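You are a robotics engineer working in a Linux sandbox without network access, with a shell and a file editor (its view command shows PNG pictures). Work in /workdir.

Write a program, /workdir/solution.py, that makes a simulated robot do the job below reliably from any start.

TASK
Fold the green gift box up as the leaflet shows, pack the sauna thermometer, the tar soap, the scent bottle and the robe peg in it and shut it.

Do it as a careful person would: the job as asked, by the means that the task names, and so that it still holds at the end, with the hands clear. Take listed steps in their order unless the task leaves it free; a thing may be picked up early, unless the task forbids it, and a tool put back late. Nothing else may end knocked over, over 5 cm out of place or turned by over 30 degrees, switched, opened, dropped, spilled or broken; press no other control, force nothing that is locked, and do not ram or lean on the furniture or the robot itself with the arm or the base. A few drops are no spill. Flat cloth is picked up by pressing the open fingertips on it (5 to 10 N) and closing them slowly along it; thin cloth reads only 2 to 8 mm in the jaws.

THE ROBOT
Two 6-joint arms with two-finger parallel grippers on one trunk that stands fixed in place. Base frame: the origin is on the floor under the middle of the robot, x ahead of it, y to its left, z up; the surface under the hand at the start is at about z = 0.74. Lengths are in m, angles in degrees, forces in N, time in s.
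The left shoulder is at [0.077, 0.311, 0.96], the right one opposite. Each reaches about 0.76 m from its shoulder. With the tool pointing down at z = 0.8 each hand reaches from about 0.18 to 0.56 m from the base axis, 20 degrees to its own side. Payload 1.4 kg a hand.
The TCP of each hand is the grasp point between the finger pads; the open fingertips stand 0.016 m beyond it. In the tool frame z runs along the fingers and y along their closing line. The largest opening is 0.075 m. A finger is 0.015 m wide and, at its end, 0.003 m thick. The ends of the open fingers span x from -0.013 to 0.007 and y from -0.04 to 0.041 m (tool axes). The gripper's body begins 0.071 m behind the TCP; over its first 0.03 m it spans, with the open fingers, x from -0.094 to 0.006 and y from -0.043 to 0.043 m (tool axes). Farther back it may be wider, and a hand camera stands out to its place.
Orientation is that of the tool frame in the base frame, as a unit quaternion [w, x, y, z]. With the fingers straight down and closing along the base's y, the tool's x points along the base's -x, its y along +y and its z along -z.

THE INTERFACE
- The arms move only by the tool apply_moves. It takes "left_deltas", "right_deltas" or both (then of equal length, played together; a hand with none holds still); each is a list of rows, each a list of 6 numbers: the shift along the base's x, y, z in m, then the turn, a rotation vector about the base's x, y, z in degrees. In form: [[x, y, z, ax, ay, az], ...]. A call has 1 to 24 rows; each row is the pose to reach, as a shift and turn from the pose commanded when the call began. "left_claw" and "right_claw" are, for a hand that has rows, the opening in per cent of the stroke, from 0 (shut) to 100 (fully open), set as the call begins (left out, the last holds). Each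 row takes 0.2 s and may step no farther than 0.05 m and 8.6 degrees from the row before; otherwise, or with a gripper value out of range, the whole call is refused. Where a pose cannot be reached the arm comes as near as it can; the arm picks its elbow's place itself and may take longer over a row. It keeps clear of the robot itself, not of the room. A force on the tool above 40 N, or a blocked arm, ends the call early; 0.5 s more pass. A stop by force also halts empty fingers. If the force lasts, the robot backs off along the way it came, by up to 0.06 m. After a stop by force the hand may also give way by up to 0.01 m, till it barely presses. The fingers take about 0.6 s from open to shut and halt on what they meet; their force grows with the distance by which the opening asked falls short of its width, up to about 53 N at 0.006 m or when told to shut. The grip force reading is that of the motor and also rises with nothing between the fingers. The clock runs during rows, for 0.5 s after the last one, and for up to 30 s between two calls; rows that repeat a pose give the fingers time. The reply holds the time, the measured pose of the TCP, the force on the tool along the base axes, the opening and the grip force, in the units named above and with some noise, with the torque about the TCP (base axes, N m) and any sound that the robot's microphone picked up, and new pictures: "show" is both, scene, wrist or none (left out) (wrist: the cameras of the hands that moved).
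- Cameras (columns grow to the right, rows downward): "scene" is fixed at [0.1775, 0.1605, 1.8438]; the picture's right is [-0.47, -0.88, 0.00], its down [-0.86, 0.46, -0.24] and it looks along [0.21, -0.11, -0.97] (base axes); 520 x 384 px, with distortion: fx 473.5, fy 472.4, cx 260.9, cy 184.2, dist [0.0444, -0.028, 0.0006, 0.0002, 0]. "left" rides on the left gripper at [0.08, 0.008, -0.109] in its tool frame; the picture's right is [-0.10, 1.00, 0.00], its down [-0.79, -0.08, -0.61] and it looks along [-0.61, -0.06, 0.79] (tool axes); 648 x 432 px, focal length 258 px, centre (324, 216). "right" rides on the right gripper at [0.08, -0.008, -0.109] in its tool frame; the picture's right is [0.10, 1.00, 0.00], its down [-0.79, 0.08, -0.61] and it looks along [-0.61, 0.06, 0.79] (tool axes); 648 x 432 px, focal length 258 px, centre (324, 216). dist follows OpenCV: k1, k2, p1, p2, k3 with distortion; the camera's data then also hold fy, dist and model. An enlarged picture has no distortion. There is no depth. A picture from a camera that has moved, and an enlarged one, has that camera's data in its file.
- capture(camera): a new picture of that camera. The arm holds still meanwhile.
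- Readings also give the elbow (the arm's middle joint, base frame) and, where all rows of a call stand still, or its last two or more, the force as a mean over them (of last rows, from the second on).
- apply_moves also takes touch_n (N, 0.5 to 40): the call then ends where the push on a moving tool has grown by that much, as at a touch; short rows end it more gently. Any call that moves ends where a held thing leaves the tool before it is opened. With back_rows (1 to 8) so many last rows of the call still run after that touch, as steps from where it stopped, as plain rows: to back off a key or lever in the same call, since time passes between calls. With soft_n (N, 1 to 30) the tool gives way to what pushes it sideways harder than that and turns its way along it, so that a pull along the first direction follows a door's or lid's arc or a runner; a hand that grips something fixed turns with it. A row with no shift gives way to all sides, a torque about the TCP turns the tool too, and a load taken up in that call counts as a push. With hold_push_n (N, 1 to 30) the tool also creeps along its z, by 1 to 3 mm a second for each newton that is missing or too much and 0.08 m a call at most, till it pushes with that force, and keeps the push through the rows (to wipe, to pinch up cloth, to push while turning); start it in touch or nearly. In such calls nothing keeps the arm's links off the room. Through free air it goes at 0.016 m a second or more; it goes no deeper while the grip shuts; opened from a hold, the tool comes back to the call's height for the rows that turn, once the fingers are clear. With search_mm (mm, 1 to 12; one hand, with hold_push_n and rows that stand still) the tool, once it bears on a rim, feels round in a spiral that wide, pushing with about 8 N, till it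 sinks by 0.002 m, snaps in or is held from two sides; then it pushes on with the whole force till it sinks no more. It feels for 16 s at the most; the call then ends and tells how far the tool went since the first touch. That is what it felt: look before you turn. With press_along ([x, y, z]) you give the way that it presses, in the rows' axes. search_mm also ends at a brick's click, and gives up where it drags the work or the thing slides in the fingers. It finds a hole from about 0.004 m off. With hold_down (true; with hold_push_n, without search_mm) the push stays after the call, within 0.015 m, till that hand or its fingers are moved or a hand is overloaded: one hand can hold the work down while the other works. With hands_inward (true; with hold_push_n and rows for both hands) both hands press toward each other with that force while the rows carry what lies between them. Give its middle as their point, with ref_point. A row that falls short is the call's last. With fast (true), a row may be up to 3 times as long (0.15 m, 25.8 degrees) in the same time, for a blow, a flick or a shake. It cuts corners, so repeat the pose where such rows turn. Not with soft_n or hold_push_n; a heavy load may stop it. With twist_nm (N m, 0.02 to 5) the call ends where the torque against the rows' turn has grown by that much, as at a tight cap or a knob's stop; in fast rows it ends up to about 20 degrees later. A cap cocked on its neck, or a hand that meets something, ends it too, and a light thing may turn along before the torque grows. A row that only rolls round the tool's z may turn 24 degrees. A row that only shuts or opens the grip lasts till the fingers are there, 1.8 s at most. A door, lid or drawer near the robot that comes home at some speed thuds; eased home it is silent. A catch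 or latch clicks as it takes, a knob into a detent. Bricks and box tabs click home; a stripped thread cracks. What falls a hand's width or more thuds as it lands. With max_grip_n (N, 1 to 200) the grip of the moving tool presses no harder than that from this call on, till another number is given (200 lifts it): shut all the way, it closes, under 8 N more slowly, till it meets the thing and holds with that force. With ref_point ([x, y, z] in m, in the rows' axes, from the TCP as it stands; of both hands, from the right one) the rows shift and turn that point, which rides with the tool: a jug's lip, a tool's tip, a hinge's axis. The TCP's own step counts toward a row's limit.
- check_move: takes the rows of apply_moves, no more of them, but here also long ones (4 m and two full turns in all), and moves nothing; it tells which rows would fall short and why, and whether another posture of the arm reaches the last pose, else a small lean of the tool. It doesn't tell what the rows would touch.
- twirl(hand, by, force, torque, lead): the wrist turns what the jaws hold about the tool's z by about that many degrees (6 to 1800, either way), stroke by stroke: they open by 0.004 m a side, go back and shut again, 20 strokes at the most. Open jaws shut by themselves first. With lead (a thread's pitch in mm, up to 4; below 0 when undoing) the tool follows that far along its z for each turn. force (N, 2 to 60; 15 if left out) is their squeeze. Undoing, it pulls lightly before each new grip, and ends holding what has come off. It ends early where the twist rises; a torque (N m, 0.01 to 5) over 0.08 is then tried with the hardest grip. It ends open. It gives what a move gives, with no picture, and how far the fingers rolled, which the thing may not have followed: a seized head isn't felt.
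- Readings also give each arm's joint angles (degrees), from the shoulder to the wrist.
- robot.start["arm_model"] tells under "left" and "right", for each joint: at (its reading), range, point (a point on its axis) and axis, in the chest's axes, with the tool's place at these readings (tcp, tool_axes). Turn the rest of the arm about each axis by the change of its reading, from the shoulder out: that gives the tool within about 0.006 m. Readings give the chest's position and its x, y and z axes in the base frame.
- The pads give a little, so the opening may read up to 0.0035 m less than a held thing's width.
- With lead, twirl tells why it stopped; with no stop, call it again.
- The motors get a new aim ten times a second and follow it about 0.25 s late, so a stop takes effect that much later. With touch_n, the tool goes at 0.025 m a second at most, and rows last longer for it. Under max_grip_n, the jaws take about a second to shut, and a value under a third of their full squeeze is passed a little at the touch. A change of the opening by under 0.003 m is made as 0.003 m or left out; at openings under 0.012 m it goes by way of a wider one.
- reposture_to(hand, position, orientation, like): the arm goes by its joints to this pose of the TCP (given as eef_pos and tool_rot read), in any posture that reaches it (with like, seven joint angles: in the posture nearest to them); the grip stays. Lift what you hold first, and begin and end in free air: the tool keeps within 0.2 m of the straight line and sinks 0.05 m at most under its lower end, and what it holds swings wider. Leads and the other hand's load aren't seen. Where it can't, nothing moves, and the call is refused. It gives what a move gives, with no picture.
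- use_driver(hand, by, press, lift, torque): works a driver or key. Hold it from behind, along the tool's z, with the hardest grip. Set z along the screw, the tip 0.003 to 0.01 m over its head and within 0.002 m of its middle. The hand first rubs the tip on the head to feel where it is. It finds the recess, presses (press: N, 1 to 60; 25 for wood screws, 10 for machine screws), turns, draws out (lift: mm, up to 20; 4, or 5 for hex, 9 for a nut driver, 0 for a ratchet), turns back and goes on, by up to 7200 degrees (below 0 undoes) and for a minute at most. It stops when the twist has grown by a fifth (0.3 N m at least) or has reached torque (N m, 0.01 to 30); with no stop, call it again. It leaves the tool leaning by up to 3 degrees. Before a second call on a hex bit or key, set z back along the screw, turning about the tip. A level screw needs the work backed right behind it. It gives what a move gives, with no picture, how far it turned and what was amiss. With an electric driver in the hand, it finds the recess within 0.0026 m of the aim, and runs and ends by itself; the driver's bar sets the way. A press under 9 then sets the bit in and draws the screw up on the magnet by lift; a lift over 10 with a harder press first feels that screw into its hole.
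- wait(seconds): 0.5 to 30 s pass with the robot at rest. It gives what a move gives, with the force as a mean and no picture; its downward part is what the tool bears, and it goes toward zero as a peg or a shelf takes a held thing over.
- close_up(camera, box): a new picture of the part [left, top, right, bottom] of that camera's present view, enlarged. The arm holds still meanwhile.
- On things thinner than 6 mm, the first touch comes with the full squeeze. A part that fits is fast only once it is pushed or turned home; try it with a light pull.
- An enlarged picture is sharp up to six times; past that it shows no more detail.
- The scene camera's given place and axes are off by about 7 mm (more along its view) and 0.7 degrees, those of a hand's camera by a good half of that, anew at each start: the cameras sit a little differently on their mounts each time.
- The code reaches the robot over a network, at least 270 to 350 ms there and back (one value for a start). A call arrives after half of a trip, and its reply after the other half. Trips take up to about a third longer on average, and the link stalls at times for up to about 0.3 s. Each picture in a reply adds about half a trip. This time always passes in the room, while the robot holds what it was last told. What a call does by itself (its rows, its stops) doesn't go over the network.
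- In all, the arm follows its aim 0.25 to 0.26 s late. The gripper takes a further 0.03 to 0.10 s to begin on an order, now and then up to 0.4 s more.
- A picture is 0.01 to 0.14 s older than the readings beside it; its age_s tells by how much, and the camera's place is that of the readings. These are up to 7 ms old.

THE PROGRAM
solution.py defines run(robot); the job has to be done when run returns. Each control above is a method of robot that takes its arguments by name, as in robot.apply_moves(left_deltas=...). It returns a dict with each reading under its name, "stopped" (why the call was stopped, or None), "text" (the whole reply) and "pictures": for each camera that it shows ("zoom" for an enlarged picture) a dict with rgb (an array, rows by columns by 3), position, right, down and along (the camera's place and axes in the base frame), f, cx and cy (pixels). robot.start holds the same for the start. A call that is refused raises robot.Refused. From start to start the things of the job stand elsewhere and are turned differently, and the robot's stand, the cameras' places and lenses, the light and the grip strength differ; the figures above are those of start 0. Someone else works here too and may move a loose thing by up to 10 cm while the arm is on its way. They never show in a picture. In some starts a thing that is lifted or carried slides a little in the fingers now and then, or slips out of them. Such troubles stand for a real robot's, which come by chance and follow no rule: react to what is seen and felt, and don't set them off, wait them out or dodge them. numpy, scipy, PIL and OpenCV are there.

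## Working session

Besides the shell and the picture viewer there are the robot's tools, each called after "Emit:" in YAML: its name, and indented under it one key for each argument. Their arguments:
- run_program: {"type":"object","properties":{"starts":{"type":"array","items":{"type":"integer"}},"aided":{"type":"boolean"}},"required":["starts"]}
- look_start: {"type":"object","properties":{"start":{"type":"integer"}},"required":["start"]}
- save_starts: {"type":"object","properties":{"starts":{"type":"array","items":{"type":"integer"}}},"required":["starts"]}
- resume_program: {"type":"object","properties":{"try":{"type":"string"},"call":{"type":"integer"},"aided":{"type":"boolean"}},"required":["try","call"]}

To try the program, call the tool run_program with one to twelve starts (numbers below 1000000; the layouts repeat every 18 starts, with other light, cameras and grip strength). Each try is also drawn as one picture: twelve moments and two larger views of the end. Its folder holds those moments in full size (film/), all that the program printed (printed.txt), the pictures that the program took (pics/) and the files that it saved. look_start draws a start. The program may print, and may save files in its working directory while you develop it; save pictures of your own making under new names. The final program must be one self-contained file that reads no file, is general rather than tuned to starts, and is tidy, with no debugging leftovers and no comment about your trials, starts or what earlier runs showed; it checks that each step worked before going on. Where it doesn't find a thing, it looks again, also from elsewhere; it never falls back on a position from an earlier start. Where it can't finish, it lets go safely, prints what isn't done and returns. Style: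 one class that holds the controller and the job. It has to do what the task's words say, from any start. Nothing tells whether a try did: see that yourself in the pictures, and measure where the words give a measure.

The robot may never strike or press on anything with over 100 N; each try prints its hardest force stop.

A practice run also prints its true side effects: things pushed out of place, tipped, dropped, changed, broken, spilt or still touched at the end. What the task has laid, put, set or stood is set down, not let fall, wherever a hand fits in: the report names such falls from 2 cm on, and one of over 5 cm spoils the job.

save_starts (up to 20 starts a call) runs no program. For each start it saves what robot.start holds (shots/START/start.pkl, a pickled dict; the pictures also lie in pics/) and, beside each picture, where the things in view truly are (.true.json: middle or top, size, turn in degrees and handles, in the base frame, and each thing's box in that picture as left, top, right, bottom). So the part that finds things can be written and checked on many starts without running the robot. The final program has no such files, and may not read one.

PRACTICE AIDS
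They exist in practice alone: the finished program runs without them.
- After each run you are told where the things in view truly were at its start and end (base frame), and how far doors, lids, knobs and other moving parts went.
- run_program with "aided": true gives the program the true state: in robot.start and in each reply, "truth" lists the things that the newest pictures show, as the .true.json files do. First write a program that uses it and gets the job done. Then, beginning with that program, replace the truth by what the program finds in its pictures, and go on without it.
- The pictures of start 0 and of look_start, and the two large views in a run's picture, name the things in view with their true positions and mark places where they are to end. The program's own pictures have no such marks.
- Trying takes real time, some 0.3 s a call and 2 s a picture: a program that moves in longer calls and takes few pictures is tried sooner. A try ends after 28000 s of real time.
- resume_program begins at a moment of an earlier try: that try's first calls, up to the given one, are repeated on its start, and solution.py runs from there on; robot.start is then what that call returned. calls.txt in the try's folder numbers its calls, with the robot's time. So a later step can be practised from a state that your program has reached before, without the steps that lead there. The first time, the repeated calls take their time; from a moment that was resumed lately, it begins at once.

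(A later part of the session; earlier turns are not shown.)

```bash
cd /workdir; ls; wc -l src/*.py
```

```text
dev
pics
runs
shots
solution.py
src
start0
tools
view
  329 src/10_head.py
  312 src/20_arms.py
  337 src/30_see.py
   75 src/35_things.py
  258 src/40_handle.py
  297 src/50_fold.py
   94 src/60_lid.py
   77 src/70_job.py
    4 src/90_run.py
 1783 total
```

```bash
cd /workdir; cat src/10_head.py src/20_arms.py
```

```text
"""Folds the green gift box as its leaflet shows, packs four things in it and shuts it.

Lengths are in m, angles in degrees, forces in N. The job is planned for a blank whose lid lies to the
robot's right; for one that lies the other way round, the robot's readings and moves are mirrored.
The box frame has its origin on the table under the middle of the floor, y toward the lid and x toward
the robot. A hand's pose is that of the point between its fingertips.
"""
from collections import namedtuple
from contextlib import suppress
from functools import cache, partial
from itertools import chain, product, starmap
from types import SimpleNamespace

import cv2
import numpy as np
from scipy import ndimage
from scipy.optimize import least_squares

X, Y, Z = np.eye(3)
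L, R = 'left', 'right'


def unit(v):
    return np.asarray(v, float) / np.linalg.norm(v)


def sincos(angle):
    return np.sin(np.radians(angle)), np.cos(np.radians(angle))


def rotation(rotvec):
    return cv2.Rodrigues(np.radians(np.asarray(rotvec, float)))[0]


def rotvec(matrix):
    return np.degrees(cv2.Rodrigues(np.ascontiguousarray(matrix[:3, :3]))[0].ravel())


def pose(turn=np.eye(3), place=(0, 0, 0)):
    frame = np.eye(4)
    frame[:3, :3], frame[:3, 3] = turn, place
    return frame


def shift(x, y, z):
    return pose(place=(x, y, z))


def about(point, axis, angle):
    turn = rotation(axis * angle)
    return pose(turn, point - turn @ point)


def inverse(frame):
    return pose(frame[:3, :3].T, -frame[:3, :3].T @ frame[:3, 3])


def apply(frame, points):
    return np.asarray(points, float) @ frame[:3, :3].T + frame[:3, 3]


def blend(start, end, part):
    turn = rotation(rotvec(end @ inverse(start)) * part) @ start[:3, :3]
    return pose(turn, start[:3, 3] * (1 - part) + end[:3, 3] * part)


def apart(a, b):
    """The distance and the angle between two poses."""
    return np.linalg.norm(a[:3, 3] - b[:3, 3]), np.linalg.norm(rotvec(a @ inverse(b)))


def heading(vector):
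    return np.degrees(np.arctan2(vector[1], vector[0]))


def on_table(x, y, yaw):
    return pose(rotation(Z * yaw), (x, y, TABLE))


def tool(place, yaw=0, tilt=0, toward=0):
    """Fingers down, turned by yaw, then tilted so that they point toward the given heading."""
    sin, cos = sincos(toward)
    return pose(rotation([sin * tilt, -cos * tilt, 0]) @ rotation(Z * yaw) @ np.diag([-1., 1, -1]), place)


def pushing(frame, force, point=None, torque=0):
    """An aim for a hand: a pose with the wrench that the hand is to exert there."""
    lever = np.zeros(3) if point is None else point - frame[:3, 3]
    return frame, np.r_[force, np.cross(lever, force) + torque]


def lifted(frame, height):
    return shift(0, 0, height) @ frame


def to_block(points, low, high):
    """How far points lie outside a block."""
    outside = np.maximum(low - points, points - high)
    return np.linalg.norm(np.maximum(outside, 0), axis=-1) + np.minimum(outside.max(-1), 0)


def project(points):
    """Pixels of points that are given in a hand camera's frame."""
    return CENTRE + FOCAL * points[..., :2] / np.maximum(points[..., 2:], 1e-3)


def in_picture(pixels, border=2):
    return ((pixels > border) & (pixels < 2 * CENTRE - border)).all(-1)


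def sample(image, pixels):
    spots = (pixels - .5).astype(np.float32).reshape(len(pixels), -1, 2)
    values = cv2.remap(image, spots, None, cv2.INTER_LINEAR, borderMode=cv2.BORDER_REPLICATE)
    return values.reshape(pixels.shape[:-1] + image.shape[2:])


def greenness(rgb):
    return (rgb[..., 1] - rgb[..., 0]) / (rgb[..., 1] + rgb[..., 0] + 12)


def warmth(rgb):
    return (rgb[..., 0] - rgb[..., 2]) / (rgb[..., 0] + rgb[..., 2] + 12)


def cells(points):
    """Row and column of the table's cells at these places."""
    return tuple(np.round((np.asarray(points)[..., :2] - GRID[0, 0, :2]) / CELL).astype(int).clip(0, [249, 399]).T)


def blank_panels():
    """The blank's panels: parent, a point on the crease, the crease's axis and the outline."""
    def mirrored(outline):
        return [(-x, y) for x, y in outline][::-1]

    def whole(half):
        return half + mirrored(half)

    panels = {
        'floor': (None, (0, 0), X, whole([(101.5, -81.5), (101.5, 81.5)])),
        'front wall': ('floor', (0, -81.5), -X, whole([(103.6, -129.6), (103.6, -86), (101.5, -81.5)])),
        'wall top': ('front wall', (0, -129.6), -X, whole([(99.3, -136.3), (99.7, -129.6)])),
        'inner wall': ('wall top', (0, -136.3), -X,
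                       whole([(39, -183), (41, -186), (72, -186), (74, -183), (96.5, -183), (99.3, -136.3)])),
        'back wall': ('floor', (0, 81.5), X, whole([(101.5, 81.5), (101.5, 129.7)])),
        'lid': ('back wall', (0, 129.7), X, whole([(97.7, 129.7), (97.7, 282.7)])),
        'flap': ('lid', (0, 282.7), X, whole([(92, 282.7), (80.5, 322.4)]))}
    for sign, end, order in ((1, 'near ', list), (-1, 'far ', mirrored)):
        panels[end + 'side'] = ('floor', (101.5 * sign, 0), -Y * sign,
                                order([(101.5, -79), (150, -79), (150, 79), (101.5, 79)]))
        panels[end + 'front ear'] = (end + 'side', (0, -78.2), -X, order(
            [(105.2, -138.6), (138.4, -138.6), (148.2, -119.5), (148.2, -79), (105.2, -79)]))
        panels[end + 'back ear'] = (end + 'side', (0, 78.2), X, order(
            [(105, 79), (148.2, 79), (148.2, 114.5), (138, 133.7), (105, 133.7)]))
        panels[end + 'wing'] = ('lid', (97.2 * sign, 0), -Y * sign, order(
            [(97.7, 136.3), (105, 137.5), (113, 142.5), (121, 151), (129, 163.5), (137.2, 179.5),
             (137.2, 261), (97.7, 276)]))
    return {name: SimpleNamespace(parent=parent, pivot=np.r_[np.divide(pivot, 1000), CARD / 2], axis=axis,
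                                  outline=np.divide(outline, 1000))
            for name, (parent, pivot, axis, outline) in panels.items()}


def panel_frames(angles):
    """Where each panel lies in the box frame with its creases folded by the given angles."""
    frames = {None: np.eye(4)}
    for name, panel in PANELS.items():
        frames[name] = frames[panel.parent] @ about(panel.pivot, panel.axis, angles.get(name, 0))
    return frames


def panel_rims():
    """Points along every panel's outline: the panel's number, the place and the direction."""
    rims = []
    for number, panel in enumerate(PANELS.values()):
        for start, end in zip(panel.outline, np.roll(panel.outline, -1, 0)):
            count = max(1, int(np.linalg.norm(end - start) / .003))
            rims += [(number, np.r_[start + (end - start) * (index + .5) / count, 0], np.r_[unit(end - start), 0])
                     for index in range(count)]
    return map(np.array, zip(*rims))


def panel_polygons():
    """Each panel's face, and the quadrangles of its cut edges."""
    polygons = []
    for name, panel in PANELS.items():
        face = np.pad(panel.outline, ((0, 0), (0, 1)))
        edges = np.stack([face, np.roll(face, -1, 0)], 1)
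        for other in PANELS.values():
            if other is panel or other.parent == name:
                edges = edges[np.abs(np.cross(edges - other.pivot, other.axis)[..., 2]).max(1) > .001]
        polygons.append((face, np.concatenate([edges, edges[:, ::-1] + Z * CARD], 1)))
    return polygons


def tones(rgb):
    """Lightness and two hues, weighted for matching."""
    return np.stack([np.log(rgb.mean(-1) + 20), 4 * greenness(rgb), 2 * warmth(rgb)], -1).astype(np.float32)


def thing(width, grip, parts):
    """A thing: the width and the spot (x, z) where it is gripped, and its looks from above.

    Each part is a shape (2: round, 12: square), its middle, its size and its height in mm, and a colour.
    """
    half = np.max([np.abs(middle) + np.divide(size, 2) for _, middle, size, _, _ in parts], 0)
    spots = np.stack(np.meshgrid(np.arange(140), np.arange(140)), -1) - 69.5
    heights, image = np.zeros((140, 140)), np.full((140, 140, 3), WOOD, np.float32)
    for power, middle, size, height, colour in parts:
        inside = (((spots - middle) * 2 / size) ** power).sum(-1) < 1
        heights[inside], image[inside] = height, colour
    gaps, nearest = ndimage.distance_transform_edt(heights == 0, return_indices=True)
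    image *= 1 - .25 * (np.exp(-gaps / 6) * (gaps > 0))[..., None]
    points = (np.arange(450)[:, None] * [.754878, .56984] % 1 * 2 - 1) * (half + 8)
    own = tuple((points[:, ::-1] + 70).astype(int).T)
    nearest = tuple(index[own] for index in nearest)
    return SimpleNamespace(width=width, grip=np.array([grip[0], 0, grip[1]]), radius=np.linalg.norm(half) / 1000,
                           top=heights.max() / 1000, round=half[0] == half[1], image=image,
                           points=np.c_[points, heights[nearest]] / 1000, outward=spots[own] - spots[nearest])


def hand_spheres():
    """Spheres (x, y, z, radius) that cover an open gripper and its camera."""
    fingers = [(x, side * (.0375 + radius), -depth, radius) for side in (1, -1)
               for depth, radius in ((.004, .002), (.02, .004), (.04, .008), (.06, .012))
               for x in np.linspace(.006 - radius, radius - .007 - 1.2 * depth, 2 + int(depth / .02))]
    body = [(x, y, -.095, .018) for x in np.linspace(-.085, -.012, 4) for y in np.linspace(-.042, .042, 4)]
    wrist = [(-.044, 0, z, .034) for z in (-.13, -.155, -.18)]
    camera = [(.085, y, -.13, .022) for y in (-.012, .012)] + [(x, 0, -.15, .012) for x in (0, .025, .05)]
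    return np.array(fingers + body + wrist + camera)


TABLE = 0.74
CARD = 0.003
WOOD = (160, 143, 118)
PANELS = blank_panels()
RIM_PANEL, RIM, RIM_WAY = panel_rims()
POLYGONS = panel_polygons()

THINGS = {
    'sauna thermometer': thing(.052, (.006, .003), [(12, (0, 0), (98, 52), 14, (165, 137, 115)),
                                                    (2, (-35, 0), (7, 7), 14, (70, 55, 45)),
                                                    (2, (15, 0), (47, 47), 23, (165, 140, 75)),
                                                    (2, (15, 0), (42, 42), 24, (222, 222, 220))]),
    'tar soap': thing(.045, (0, .007), [(12, (0, 0), (70, 45), 24, (215, 200, 160)),
                                        (12, (0, 8), (56, 15), 24, (135, 125, 100)),
                                        (12, (0, -14.5), (68, 14), 24, (60, 47, 42)),
                                        (12, (0, -14), (20, 8), 24, (135, 125, 112))]),
    'scent bottle': thing(.032, (-.007, .006), [(12, (33, 0), (21, 20), 17, (55, 54, 54)),
                                                (12, (-11, 0), (65, 32), 24, (85, 50, 35)),
                                                (12, (-11.5, 0), (45, 25), 24, (205, 210, 205))]),
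    'robe peg': thing(.028, (0, .016), [(2, (0, 0), (42, 42), 7, (78, 60, 50)),
                                        (2, (0, 0), (28, 28), 29, (90, 70, 58))])}

STROKE = 0.075
TIP = shift(0, 0, .016)
APEX = np.array([.0063, .0018, .0152])
SPHERES = hand_spheres()
MIRROR = np.diag([1., -1, 1, 1])
MOUNT = {L: pose(rotation([-28.43, -31.37, 91.74]), (.08, .008, -.1092))}
MOUNT[R] = MIRROR @ MOUNT[L] @ np.diag([-1., 1, 1, 1])
FOCAL, CENTRE = 257.6, np.array([324., 216.])
SIDE, OTHER = {L: 1, R: -1}, {L: R, R: L}
PLATFORM = np.array([[-.2, -.44, .8], [.16, .44, .85]])
SHOULDER = {hand: np.array([.06, .3 * side, TABLE]) for hand, side in SIDE.items()}

# The joints: which readings they are, their give in degrees per N m (motor, and gears beyond the
# reading), their friction band and play, and their droop, in degrees.
JOINTS = [0, 1, 3, 4, 5, 6]
MOTOR_GIVE = np.degrees(1 / np.array([80, 80, 80, 10, 10, 10]))
GEAR_GIVE = np.array([.02, .02, .02, .7, .7, .7])
BAND = np.array([.25, .85, .45, .42, .45, .42])
PLAY = np.array([.15, .06, .04, .04, .07, .05])
DROOP = np.array([0, .15, 0, 0, 0, 0])

# An arm that is stretched farther than this follows badly and misreads its force.
LEAST_ELBOW = 30

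# The leaflet as a block in its own frame (x through its thickness, y along its foot, z up its face), how
# far it leans back, and what it shows in rows across its face: the height, the colour and the places.
LEAFLET = np.array([[0, -.21, 0], [.1, .21, .3]])
LEAFLET_LEAN = pose(rotation(Y * 28))
LEAFLET_ROWS = [((-.006, 0), 'table', np.linspace(-.2, .2, 14)), ((0, .006), 'white', np.linspace(-.2, .2, 14)),
                ((0, .02), 'white', (-.204, -.19, .19, .204)), ((0, .02), 'table', (-.23, -.216, .216, .23)),
                ((0, .045), 'green', (-.11, -.1, .1, .11)), ((0, .13), 'green', (-.157, -.052, .052, .157)),
                ((0, .21), 'green', (-.157, -.052, .052, .157)), ((0, .1), 'white', (-.204, -.1, 0, .1, .204))]

# The table from above: the cell size and each cell's place.
CELL = 0.004
GRID = np.stack(np.broadcast_arrays(np.arange(-.1, .9, CELL)[:, None], np.arange(-.8, .8, CELL), TABLE), -1)

# For each ear, the hand that folds it and that hand's pose on the way (ear's angle, yaw, tilt, toward).
EARS = {'near front ear': (L, [(-40, 50, 0, 0), (0, 66, 12, 0), (60, 70, 12, -50), (120, 70, 5, -90)]),
        'far front ear': (L, [(0, 20, 8, -50), (45, 50, 8, -70), (90, 80, 10, -60), (150, 85, 15, 0)]),
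        'near back ear': (R, [(-40, -50, 0, 0), (0, -62, 12, 0), (60, -66, 12, 50), (120, -66, 5, 90)]),
        'far back ear': (R, [(0, -20, 8, 50), (45, -50, 8, 70), (90, -72, 10, 60), (150, -72, 15, 0)])}

# Where the box best lies for each part of the job (x, y, yaw), and how it is folded then.
FRONT = ('front wall', 'wall top', 'inner wall')
CHAINS = (FRONT, FRONT[1:], ('back wall', 'lid'))
SIDES_UP = {'near side': 92, 'far side': 92}
TRAY = {**SIDES_UP, **dict.fromkeys([*FRONT, *EARS], 90)}
STATIONS = {'far side': ((.371, .029, 185), {}),
            'near side': ((.379, .046, 173), {'far side': 94, 'far front ear': -40, 'far back ear': -40}),
            'far ears': ((.38, .005, 180), {**SIDES_UP, **dict.fromkeys(EARS, -40)}),
            'near ears': ((.38, .005, 180), {**TRAY, **dict.fromkeys(FRONT, 0)}),
            'far wing': ((.35, .2, 180), TRAY),
            'near wing': ((.38, .23, 175), {**TRAY, 'far wing': 96}),
            'lid': ((.35, 0, 180), {**TRAY, 'far wing': 96, 'near wing': 96})}

# How each outer panel is folded: the station; the least and the wished angle at rest; the hand that nips it
# and the one that sweeps it over, each with its spot along the crease, its outer finger and its lean; that
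# hand's first and last roll and its last push; and the other hand's spot, pose (yaw, tilt, toward) and force.
Edge = namedtuple('Edge', 'station rest nip sweep rolls push spot hold force')
EDGES = {
    'far side': Edge('far side', (84, 95), (L, -.045, 1, 0), (L, -.045, 1, -17), (8, 0), 17,
                     (.02, .018), (-55, 33, 80), 20),
    'near side': Edge('near side', (84, 95), (R, .03, 1, 6), (L, -.01, -1, 10), (8, 22), 17,
                      (-.04, .02), (40, 33, 95), 20),
    'far wing': Edge('far wing', (93, 99), (L, .2, 1, -8), (L, .198, 1, -17), (8, 0), 6,
                     (.019, .258), (-62, 27, 80), 20),
    'near wing': Edge('near wing', (93, 97), (R, .2, 1, 6), (L, .195, -1, 20), (8, 22), 6,
< truncated lines 321-363 >
...sts[:, :3, :3] = np.cross(np.eye(3), axes[:, None])
            twists[:, :3, 3] = np.cross(points, axes)
            left, _, right = np.linalg.svd(np.array(model['tool_axes']).T)
            self.arms[hand] = arm = SimpleNamespace(
                name=name, points=points, axes=axes, twists=twists, zero=np.array(model['at'])[JOINTS],
                limits=np.array(model['range'], float)[JOINTS], offset=np.zeros(6), base=np.eye(4), mount=MOUNT[hand],
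                tcp=chest @ pose(left @ right, model['tcp']) @ self.flip,
                white=start['pictures'][name]['rgb'][350:420, 240:400].mean((0, 1)))
            arm.limits[2, 0] = LEAST_ELBOW
            arm.home = arm.zero
            arm.home = self.solve(hand, tool([.33, .25 * SIDE[hand], .88]))
        self.take_reply(self.reply)
        self.restart()

    def chain(self, hand, joints):
        """The TCP's pose, and each joint's place and axis, at these joint angles."""
        arm = self.arms[hand]
        sin, cos = sincos((joints - arm.zero)[:, None, None])
        frames = [np.eye(4)]
        for step in np.eye(4) + sin * arm.twists + (1 - cos) * arm.twists @ arm.twists:
            frames.append(frames[-1] @ step)
        frames = np.array(frames)
        points = (frames[1:, :3, :3] @ arm.points[..., None])[..., 0] + frames[1:, :3, 3]
        return frames[6] @ arm.tcp, points, (frames[1:, :3, :3] @ arm.axes[..., None])[..., 0]

    def forward(self, hand, joints):
        return self.arms[hand].base @ self.chain(hand, joints)[0] @ TIP

    def solve(self, hand, goal, joints=None, spare=2, give=12):
        """The joint angles that bring the hand to a pose, or None; at a joint's limit it may be turned off by give."""
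        arm = self.arms[hand]
        goal = inverse(arm.base) @ goal
        joints = arm.home if joints is None else joints
        low, high = (arm.limits + arm.offset[:, None] + [spare, -spare]).T
        for _ in range(40):
            tcp, points, axes = self.chain(hand, joints)
            tip = tcp @ TIP
            error = np.r_[goal[:3, 3] - tip[:3, 3], .04 * np.radians(rotvec(goal @ inverse(tip)))]
            slopes = np.c_[np.cross(axes, tip[:3, 3] - points), .04 * axes]
            slopes *= np.where(slopes @ error > 0, joints < high, joints > low)[:, None]
            step = np.degrees(np.linalg.solve(slopes @ slopes.T + 5e-5 * np.eye(6), slopes @ error))
            if np.abs(step).max() < .005:
                break
            joints = np.clip(joints + step * min(1, 20 / np.abs(step).max()), low, high)
        return joints if (np.array(apart(tip, goal)) < (.002, give + .1)).all() else None

    def loads(self, hand, joints, wrench):
        """The joints' torques under a wrench at the fingertips, and how far the hand's weight bends them."""
        tcp, points, axes = self.chain(hand, joints)
        torques = np.cross(axes, (tcp @ TIP)[:3, 3] - points) @ wrench[:3] + axes @ wrench[3:]
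        lever = points[4] + apply(tcp, [-.044, 0, -.1]) - 2 * points[3]
        return torques, np.eye(6)[3] * GEAR_GIVE[3] * (axes[3] @ np.cross(lever, -6.87 * Z))

    def ahead(self, hand, joints, wrench, lean=0):
        """The joint angles to ask for, so that the soft arm comes to the given ones and exerts the wrench."""
        torques, sag = self.loads(hand, joints, wrench)
        return joints - self.arms[hand].offset + torques * (MOTOR_GIVE + GEAR_GIVE) + (BAND + PLAY) * lean - sag - DROOP

    def command(self, hand, *aim):
        return self.chain(hand, self.ahead(hand, *aim))[0]

    def posture(self, hand):
        """The joint angles as read, less their give, and the pose's small rest beyond the model."""
        arm = self.arms[hand]
        torques, sag = self.loads(hand, arm.read_joints, arm.wrench)
        joints = arm.read_joints + sag - PLAY * arm.lean - GEAR_GIVE * torques
        return joints, inverse(self.chain(hand, arm.read_joints)[0]) @ arm.read

    def placed(self, hand, posture):
        """Where the TCP truly is in a posture."""
        arm = self.arms[hand]
        return arm.base @ self.chain(hand, posture[0] + arm.offset)[0] @ posture[1]

    def tip(self, hand):
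        return self.placed(hand, self.posture(hand)) @ TIP

    def goal(self, hand):
        return self.forward(hand, self.arms[hand].joints)

    def body(self, hand, joints):
        """Spheres that cover the hand and the forearm."""
        tcp, points, _ = self.chain(hand, joints)
        links = np.r_[np.linspace(points[4], points[3], 3), np.linspace(points[3], points[2], 6)[1:]]
        return np.r_[np.c_[apply(tcp @ TIP, SPHERES[:, :3]), SPHERES[:, 3]], np.c_[links, np.full(8, .036)]]

    def off_platform(self, hand, joints):
        """How far a hand is from the robot's platform and from its own shoulder."""
        centres, radii = np.split(self.body(hand, joints), [3], 1)
        shoulder = np.linalg.norm(centres - SHOULDER[hand] - Z * .19, axis=1) - .062
        return (np.minimum(to_block(centres, *PLATFORM), shoulder) - radii[:, 0]).min()

    def off_leaflet(self, spheres):
        if self.leaflet is None:
            return 1
        return (to_block(apply(inverse(self.leaflet), spheres[:, :3]), *LEAFLET) - spheres[:, 3]).min()

    def clearance(self, hand, joints):
        return min(self.off_platform(hand, joints), self.off_leaflet(self.body(hand, joints)))

    def reaches(self, hand, goal, room=.012):
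        joints = self.solve(hand, goal, spare=5, give=0)
        return joints is not None and joints[2] < 152 and self.clearance(hand, joints) > room

    # ------------------------------------------------------------------ moving

    def take_reply(self, reply):
        self.reply = reply
        self.clicks += reply.get('text', '').count('click')
        for arm in self.arms.values():
            real, *vector = unit(reply[arm.name + '_tool_rot'])
            turn = rotation(unit(vector) * 2 * heading([real, np.linalg.norm(vector)]))
            arm.read = self.flip @ pose(turn, reply[arm.name + '_eef_pos']) @ self.flip
            arm.read_joints = np.array(reply[arm.name + '_joint angles'])[JOINTS]
            arm.width = reply[arm.name + '_grip_width']

    def restart(self):
        """Takes the measured poses for the commanded ones, as the robot does after a stop."""
        for hand, arm in self.arms.items():
            arm.asked, arm.wrench, arm.lean = arm.read, np.zeros(6), np.zeros(6)
            arm.joints = self.posture(hand)[0] + arm.offset

    def anchor(self, hand):
        """Makes the commanded pose known again by asking for it outright."""
        arm = self.arms[hand]
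        asked = self.command(hand, arm.joints, np.zeros(6), arm.lean)
        real = self.flip @ asked @ self.flip
        turn = rotvec(real)
        sin, cos = sincos(np.linalg.norm(turn) / 2)
        try:
            self.take_reply(self.robot.reposture_to(
                hand=arm.name, position=real[:3, 3].tolist(), orientation=[cos, *(sin * unit(turn)).tolist()],
                like=self.reply[arm.name + '_joint angles']))
            arm.asked = asked
        except self.robot.Refused:
            pass

    def deltas(self, hand, frames):
        arm = self.arms[hand]
        first = self.flip @ arm.asked @ self.flip
        rows = [self.flip @ frame @ self.flip for frame in frames]
        return [np.r_[row[:3, 3] - first[:3, 3], rotvec(row @ inverse(first))].tolist() for row in rows]

    def move(self, ways, jaws=None, grip=None, step=.015, turn=6, ramp=6, hold=0, by_joints=False):
        """Moves hands together through their lists of aims, each a pose or a pose with a wrench.

        jaws gives the openings and grip the squeeze. A row is at most step long, turns by turn and
        changes the force by ramp; hold rows stand still at the end.
        """
        paths = {hand: [(self.arms[hand].joints, self.arms[hand].wrench)] for hand in ways}
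        for index in range(max(map(len, ways.values()))):
            legs, count = {}, 1
            for hand, way in ways.items():
                aim = way[min(index, len(way) - 1)]
                end, wrench = aim if isinstance(aim, tuple) else (aim, np.zeros(6))
                joints, before = paths[hand][-1]
                start = self.forward(hand, joints)
                distance, angle = apart(start, end)
                count = max(count, distance / step, angle / turn, np.linalg.norm(wrench - before) / ramp)
                legs[hand] = joints, start, end, before, wrench
            count = int(np.ceil(count - .01))
            for hand, (first, start, end, before, wrench) in legs.items():
                last = self.solve(hand, end) if by_joints else first
                for part in np.arange(1, count + 1) / count:
                    if not by_joints:
                        last = self.solve(hand, blend(start, end, part), last)
                    if last is None:
                        raise RuntimeError(f'a pose is out of the {self.arms[hand].name} hand\'s reach')
                    joints = first + (last - first) * part if by_joints else last
                    paths[hand].append((joints, before + (wrench - before) * part))
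        options = {self.arms[hand].name + '_claw': float(np.clip(100 * width / STROKE, 0, 100))
                   for hand, width in (jaws or {}).items()}
        if grip:
            options['max_grip_n'] = grip
        self.send({hand: path[1:] + path[-1:] * hold for hand, path in paths.items()}, options)

    def send(self, paths, options):
        rows = {hand: [self.arms[hand].asked] for hand in paths}
        for points in zip(*paths.values()):
            ahead = {}
            for hand, (joints, wrench) in zip(paths, points):
                arm = self.arms[hand]
                arm.lean = np.clip(arm.lean + (joints - arm.joints) / .25, -1, 1)
                arm.joints, arm.wrench = joints, wrench
                ahead[hand] = self.command(hand, joints, wrench, arm.lean)
            count = 1 + int(np.max([np.divide(apart(rows[hand][-1], ahead[hand]), (.048, 8.3)) for hand in rows]))
            for hand, row in rows.items():
                row += [blend(row[-1], ahead[hand], part / count) for part in range(1, count + 1)]
        total = len(rows[hand]) - 1
        for part in np.array_split(np.arange(total) + 1, -(-total // 24)):
            for hand, row in rows.items():
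                arm = self.arms[hand]
                options[arm.name + '_deltas'] = self.deltas(hand, [row[index] for index in part])
                arm.asked = row[part[-1]]
            self.take_reply(self.robot.apply_moves(**options))
            if self.reply['stopped'] or 'out of reach' in self.reply['text']:
                self.restart()
                raise RuntimeError(self.reply['stopped'] or 'a hand fell short of its pose')

    def go(self, hand, *aims, jaw=None, **options):
        self.move({hand: aims}, None if jaw is None else {hand: jaw}, **options)

    def raised(self, hand, frame, height):
        """The pose lifted to this height over the table, or as far toward it as the arm reaches."""
        for part in (1, .7, .4):
            higher = lifted(frame, max(0, TABLE + height - frame[2, 3]) * part)
            if self.solve(hand, higher) is not None:
                return higher
        return frame

    def route(self, hand, goal, height, aside):
        """Poses that lead a hand to its goal at a height, clear of the leaflet and the platform."""
        way = [self.raised(hand, end, height) for end in (self.goal(hand), goal)]
        first, last = (self.solve(hand, end) for end in way)
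        if first is None or last is None:
            raise RuntimeError(f'a pose is out of the {self.arms[hand].name} hand\'s reach')
        room = min(.03, self.clearance(hand, first), self.clearance(hand, last)) - .004
        for joints in np.linspace(first, last, 6)[1:-1]:
            stop = self.raised(hand, shift(0, aside * SIDE[hand], 0) @ self.forward(hand, joints), height)
            inward = unit((SHOULDER[hand] - stop[:3, 3]) * [1, 1, 0])
            detours = (shift(*inward * far) @ stop for far in (0, .02, -.02, .04, -.04, .06, .08, .1, .13, .16))
            way.insert(-1, next((detour for detour in detours if self.reaches(hand, detour, room)), stop))
        return way + [goal]

    def between(self, *poses):
        """The gap between the left and the right arm at these poses."""
        joints = list(map(self.solve, SIDE, poses))
        if any(part is None for part in joints):
            return 0
        left, right = map(self.body, SIDE, joints)
        return (np.linalg.norm(left[:, None, :3] - right[:, :3], axis=2) - left[:, 3:] - right[:, 3]).min()

    def travel(self, goals, jaws=None, height=.09, **options):
        """Takes hands to their poses over everything that lies on the table, and round each other."""
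        for aside in (0, .025, .05):
            routes = {hand: self.route(hand, goal, height, aside) for hand, goal in goals.items()}
            if len(routes) < 2 or min(map(self.between, routes[L][1:-2], routes[R][1:-2])) > .025:
                break
        self.move(routes, jaws, **{'grip': 200, 'step': .04, 'turn': 7.5, 'by_joints': True, **options})

    @staticmethod
    def rest(hand):
        return tool([.3, .42 * SIDE[hand], .93])

    def park(self, *hands):
        self.travel({hand: self.rest(hand) for hand in hands})

    def let_go(self):
        """Opens both hands a little, draws them back and makes their poses known again."""
        for opening in (.02, 0, 0):
            free = []
            for hand, arm in self.arms.items():
                with suppress(RuntimeError):
                    self.go(hand, self.goal(hand), jaw=arm.width + opening, grip=200, hold=1)
                with suppress(RuntimeError):
                    back = self.goal(hand) @ shift(0, 0, -.03)
                    self.go(hand, back, self.raised(hand, back, .11), step=.02)
                    free.append(hand)
            if len(free) == 2:
                with suppress(RuntimeError):
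                    for hand in free:
                        self.anchor(hand)
                    return self.park(L, R)

    def wait(self, seconds):
        self.take_reply(self.robot.wait(seconds=seconds))

    def photo(self, hand):
        """A picture from a hand's camera, white-balanced on the grey gripper."""
        arm = self.arms[hand]
        rgb = self.straightened(hand, self.robot.capture(camera=arm.name)['pictures'][arm.name])
        return SimpleNamespace(hand=hand, rgb=rgb, posture=self.posture(hand), width=arm.width)

    def straightened(self, hand, picture):
        white = self.arms[hand].white
        rgb = picture['rgb'] * (white[1] / white)
        return np.ascontiguousarray(rgb[:, ::-1] if self.mirrored else rgb, np.float32)

    def camera(self, photo):
        return self.placed(photo.hand, photo.posture) @ self.arms[photo.hand].mount
```

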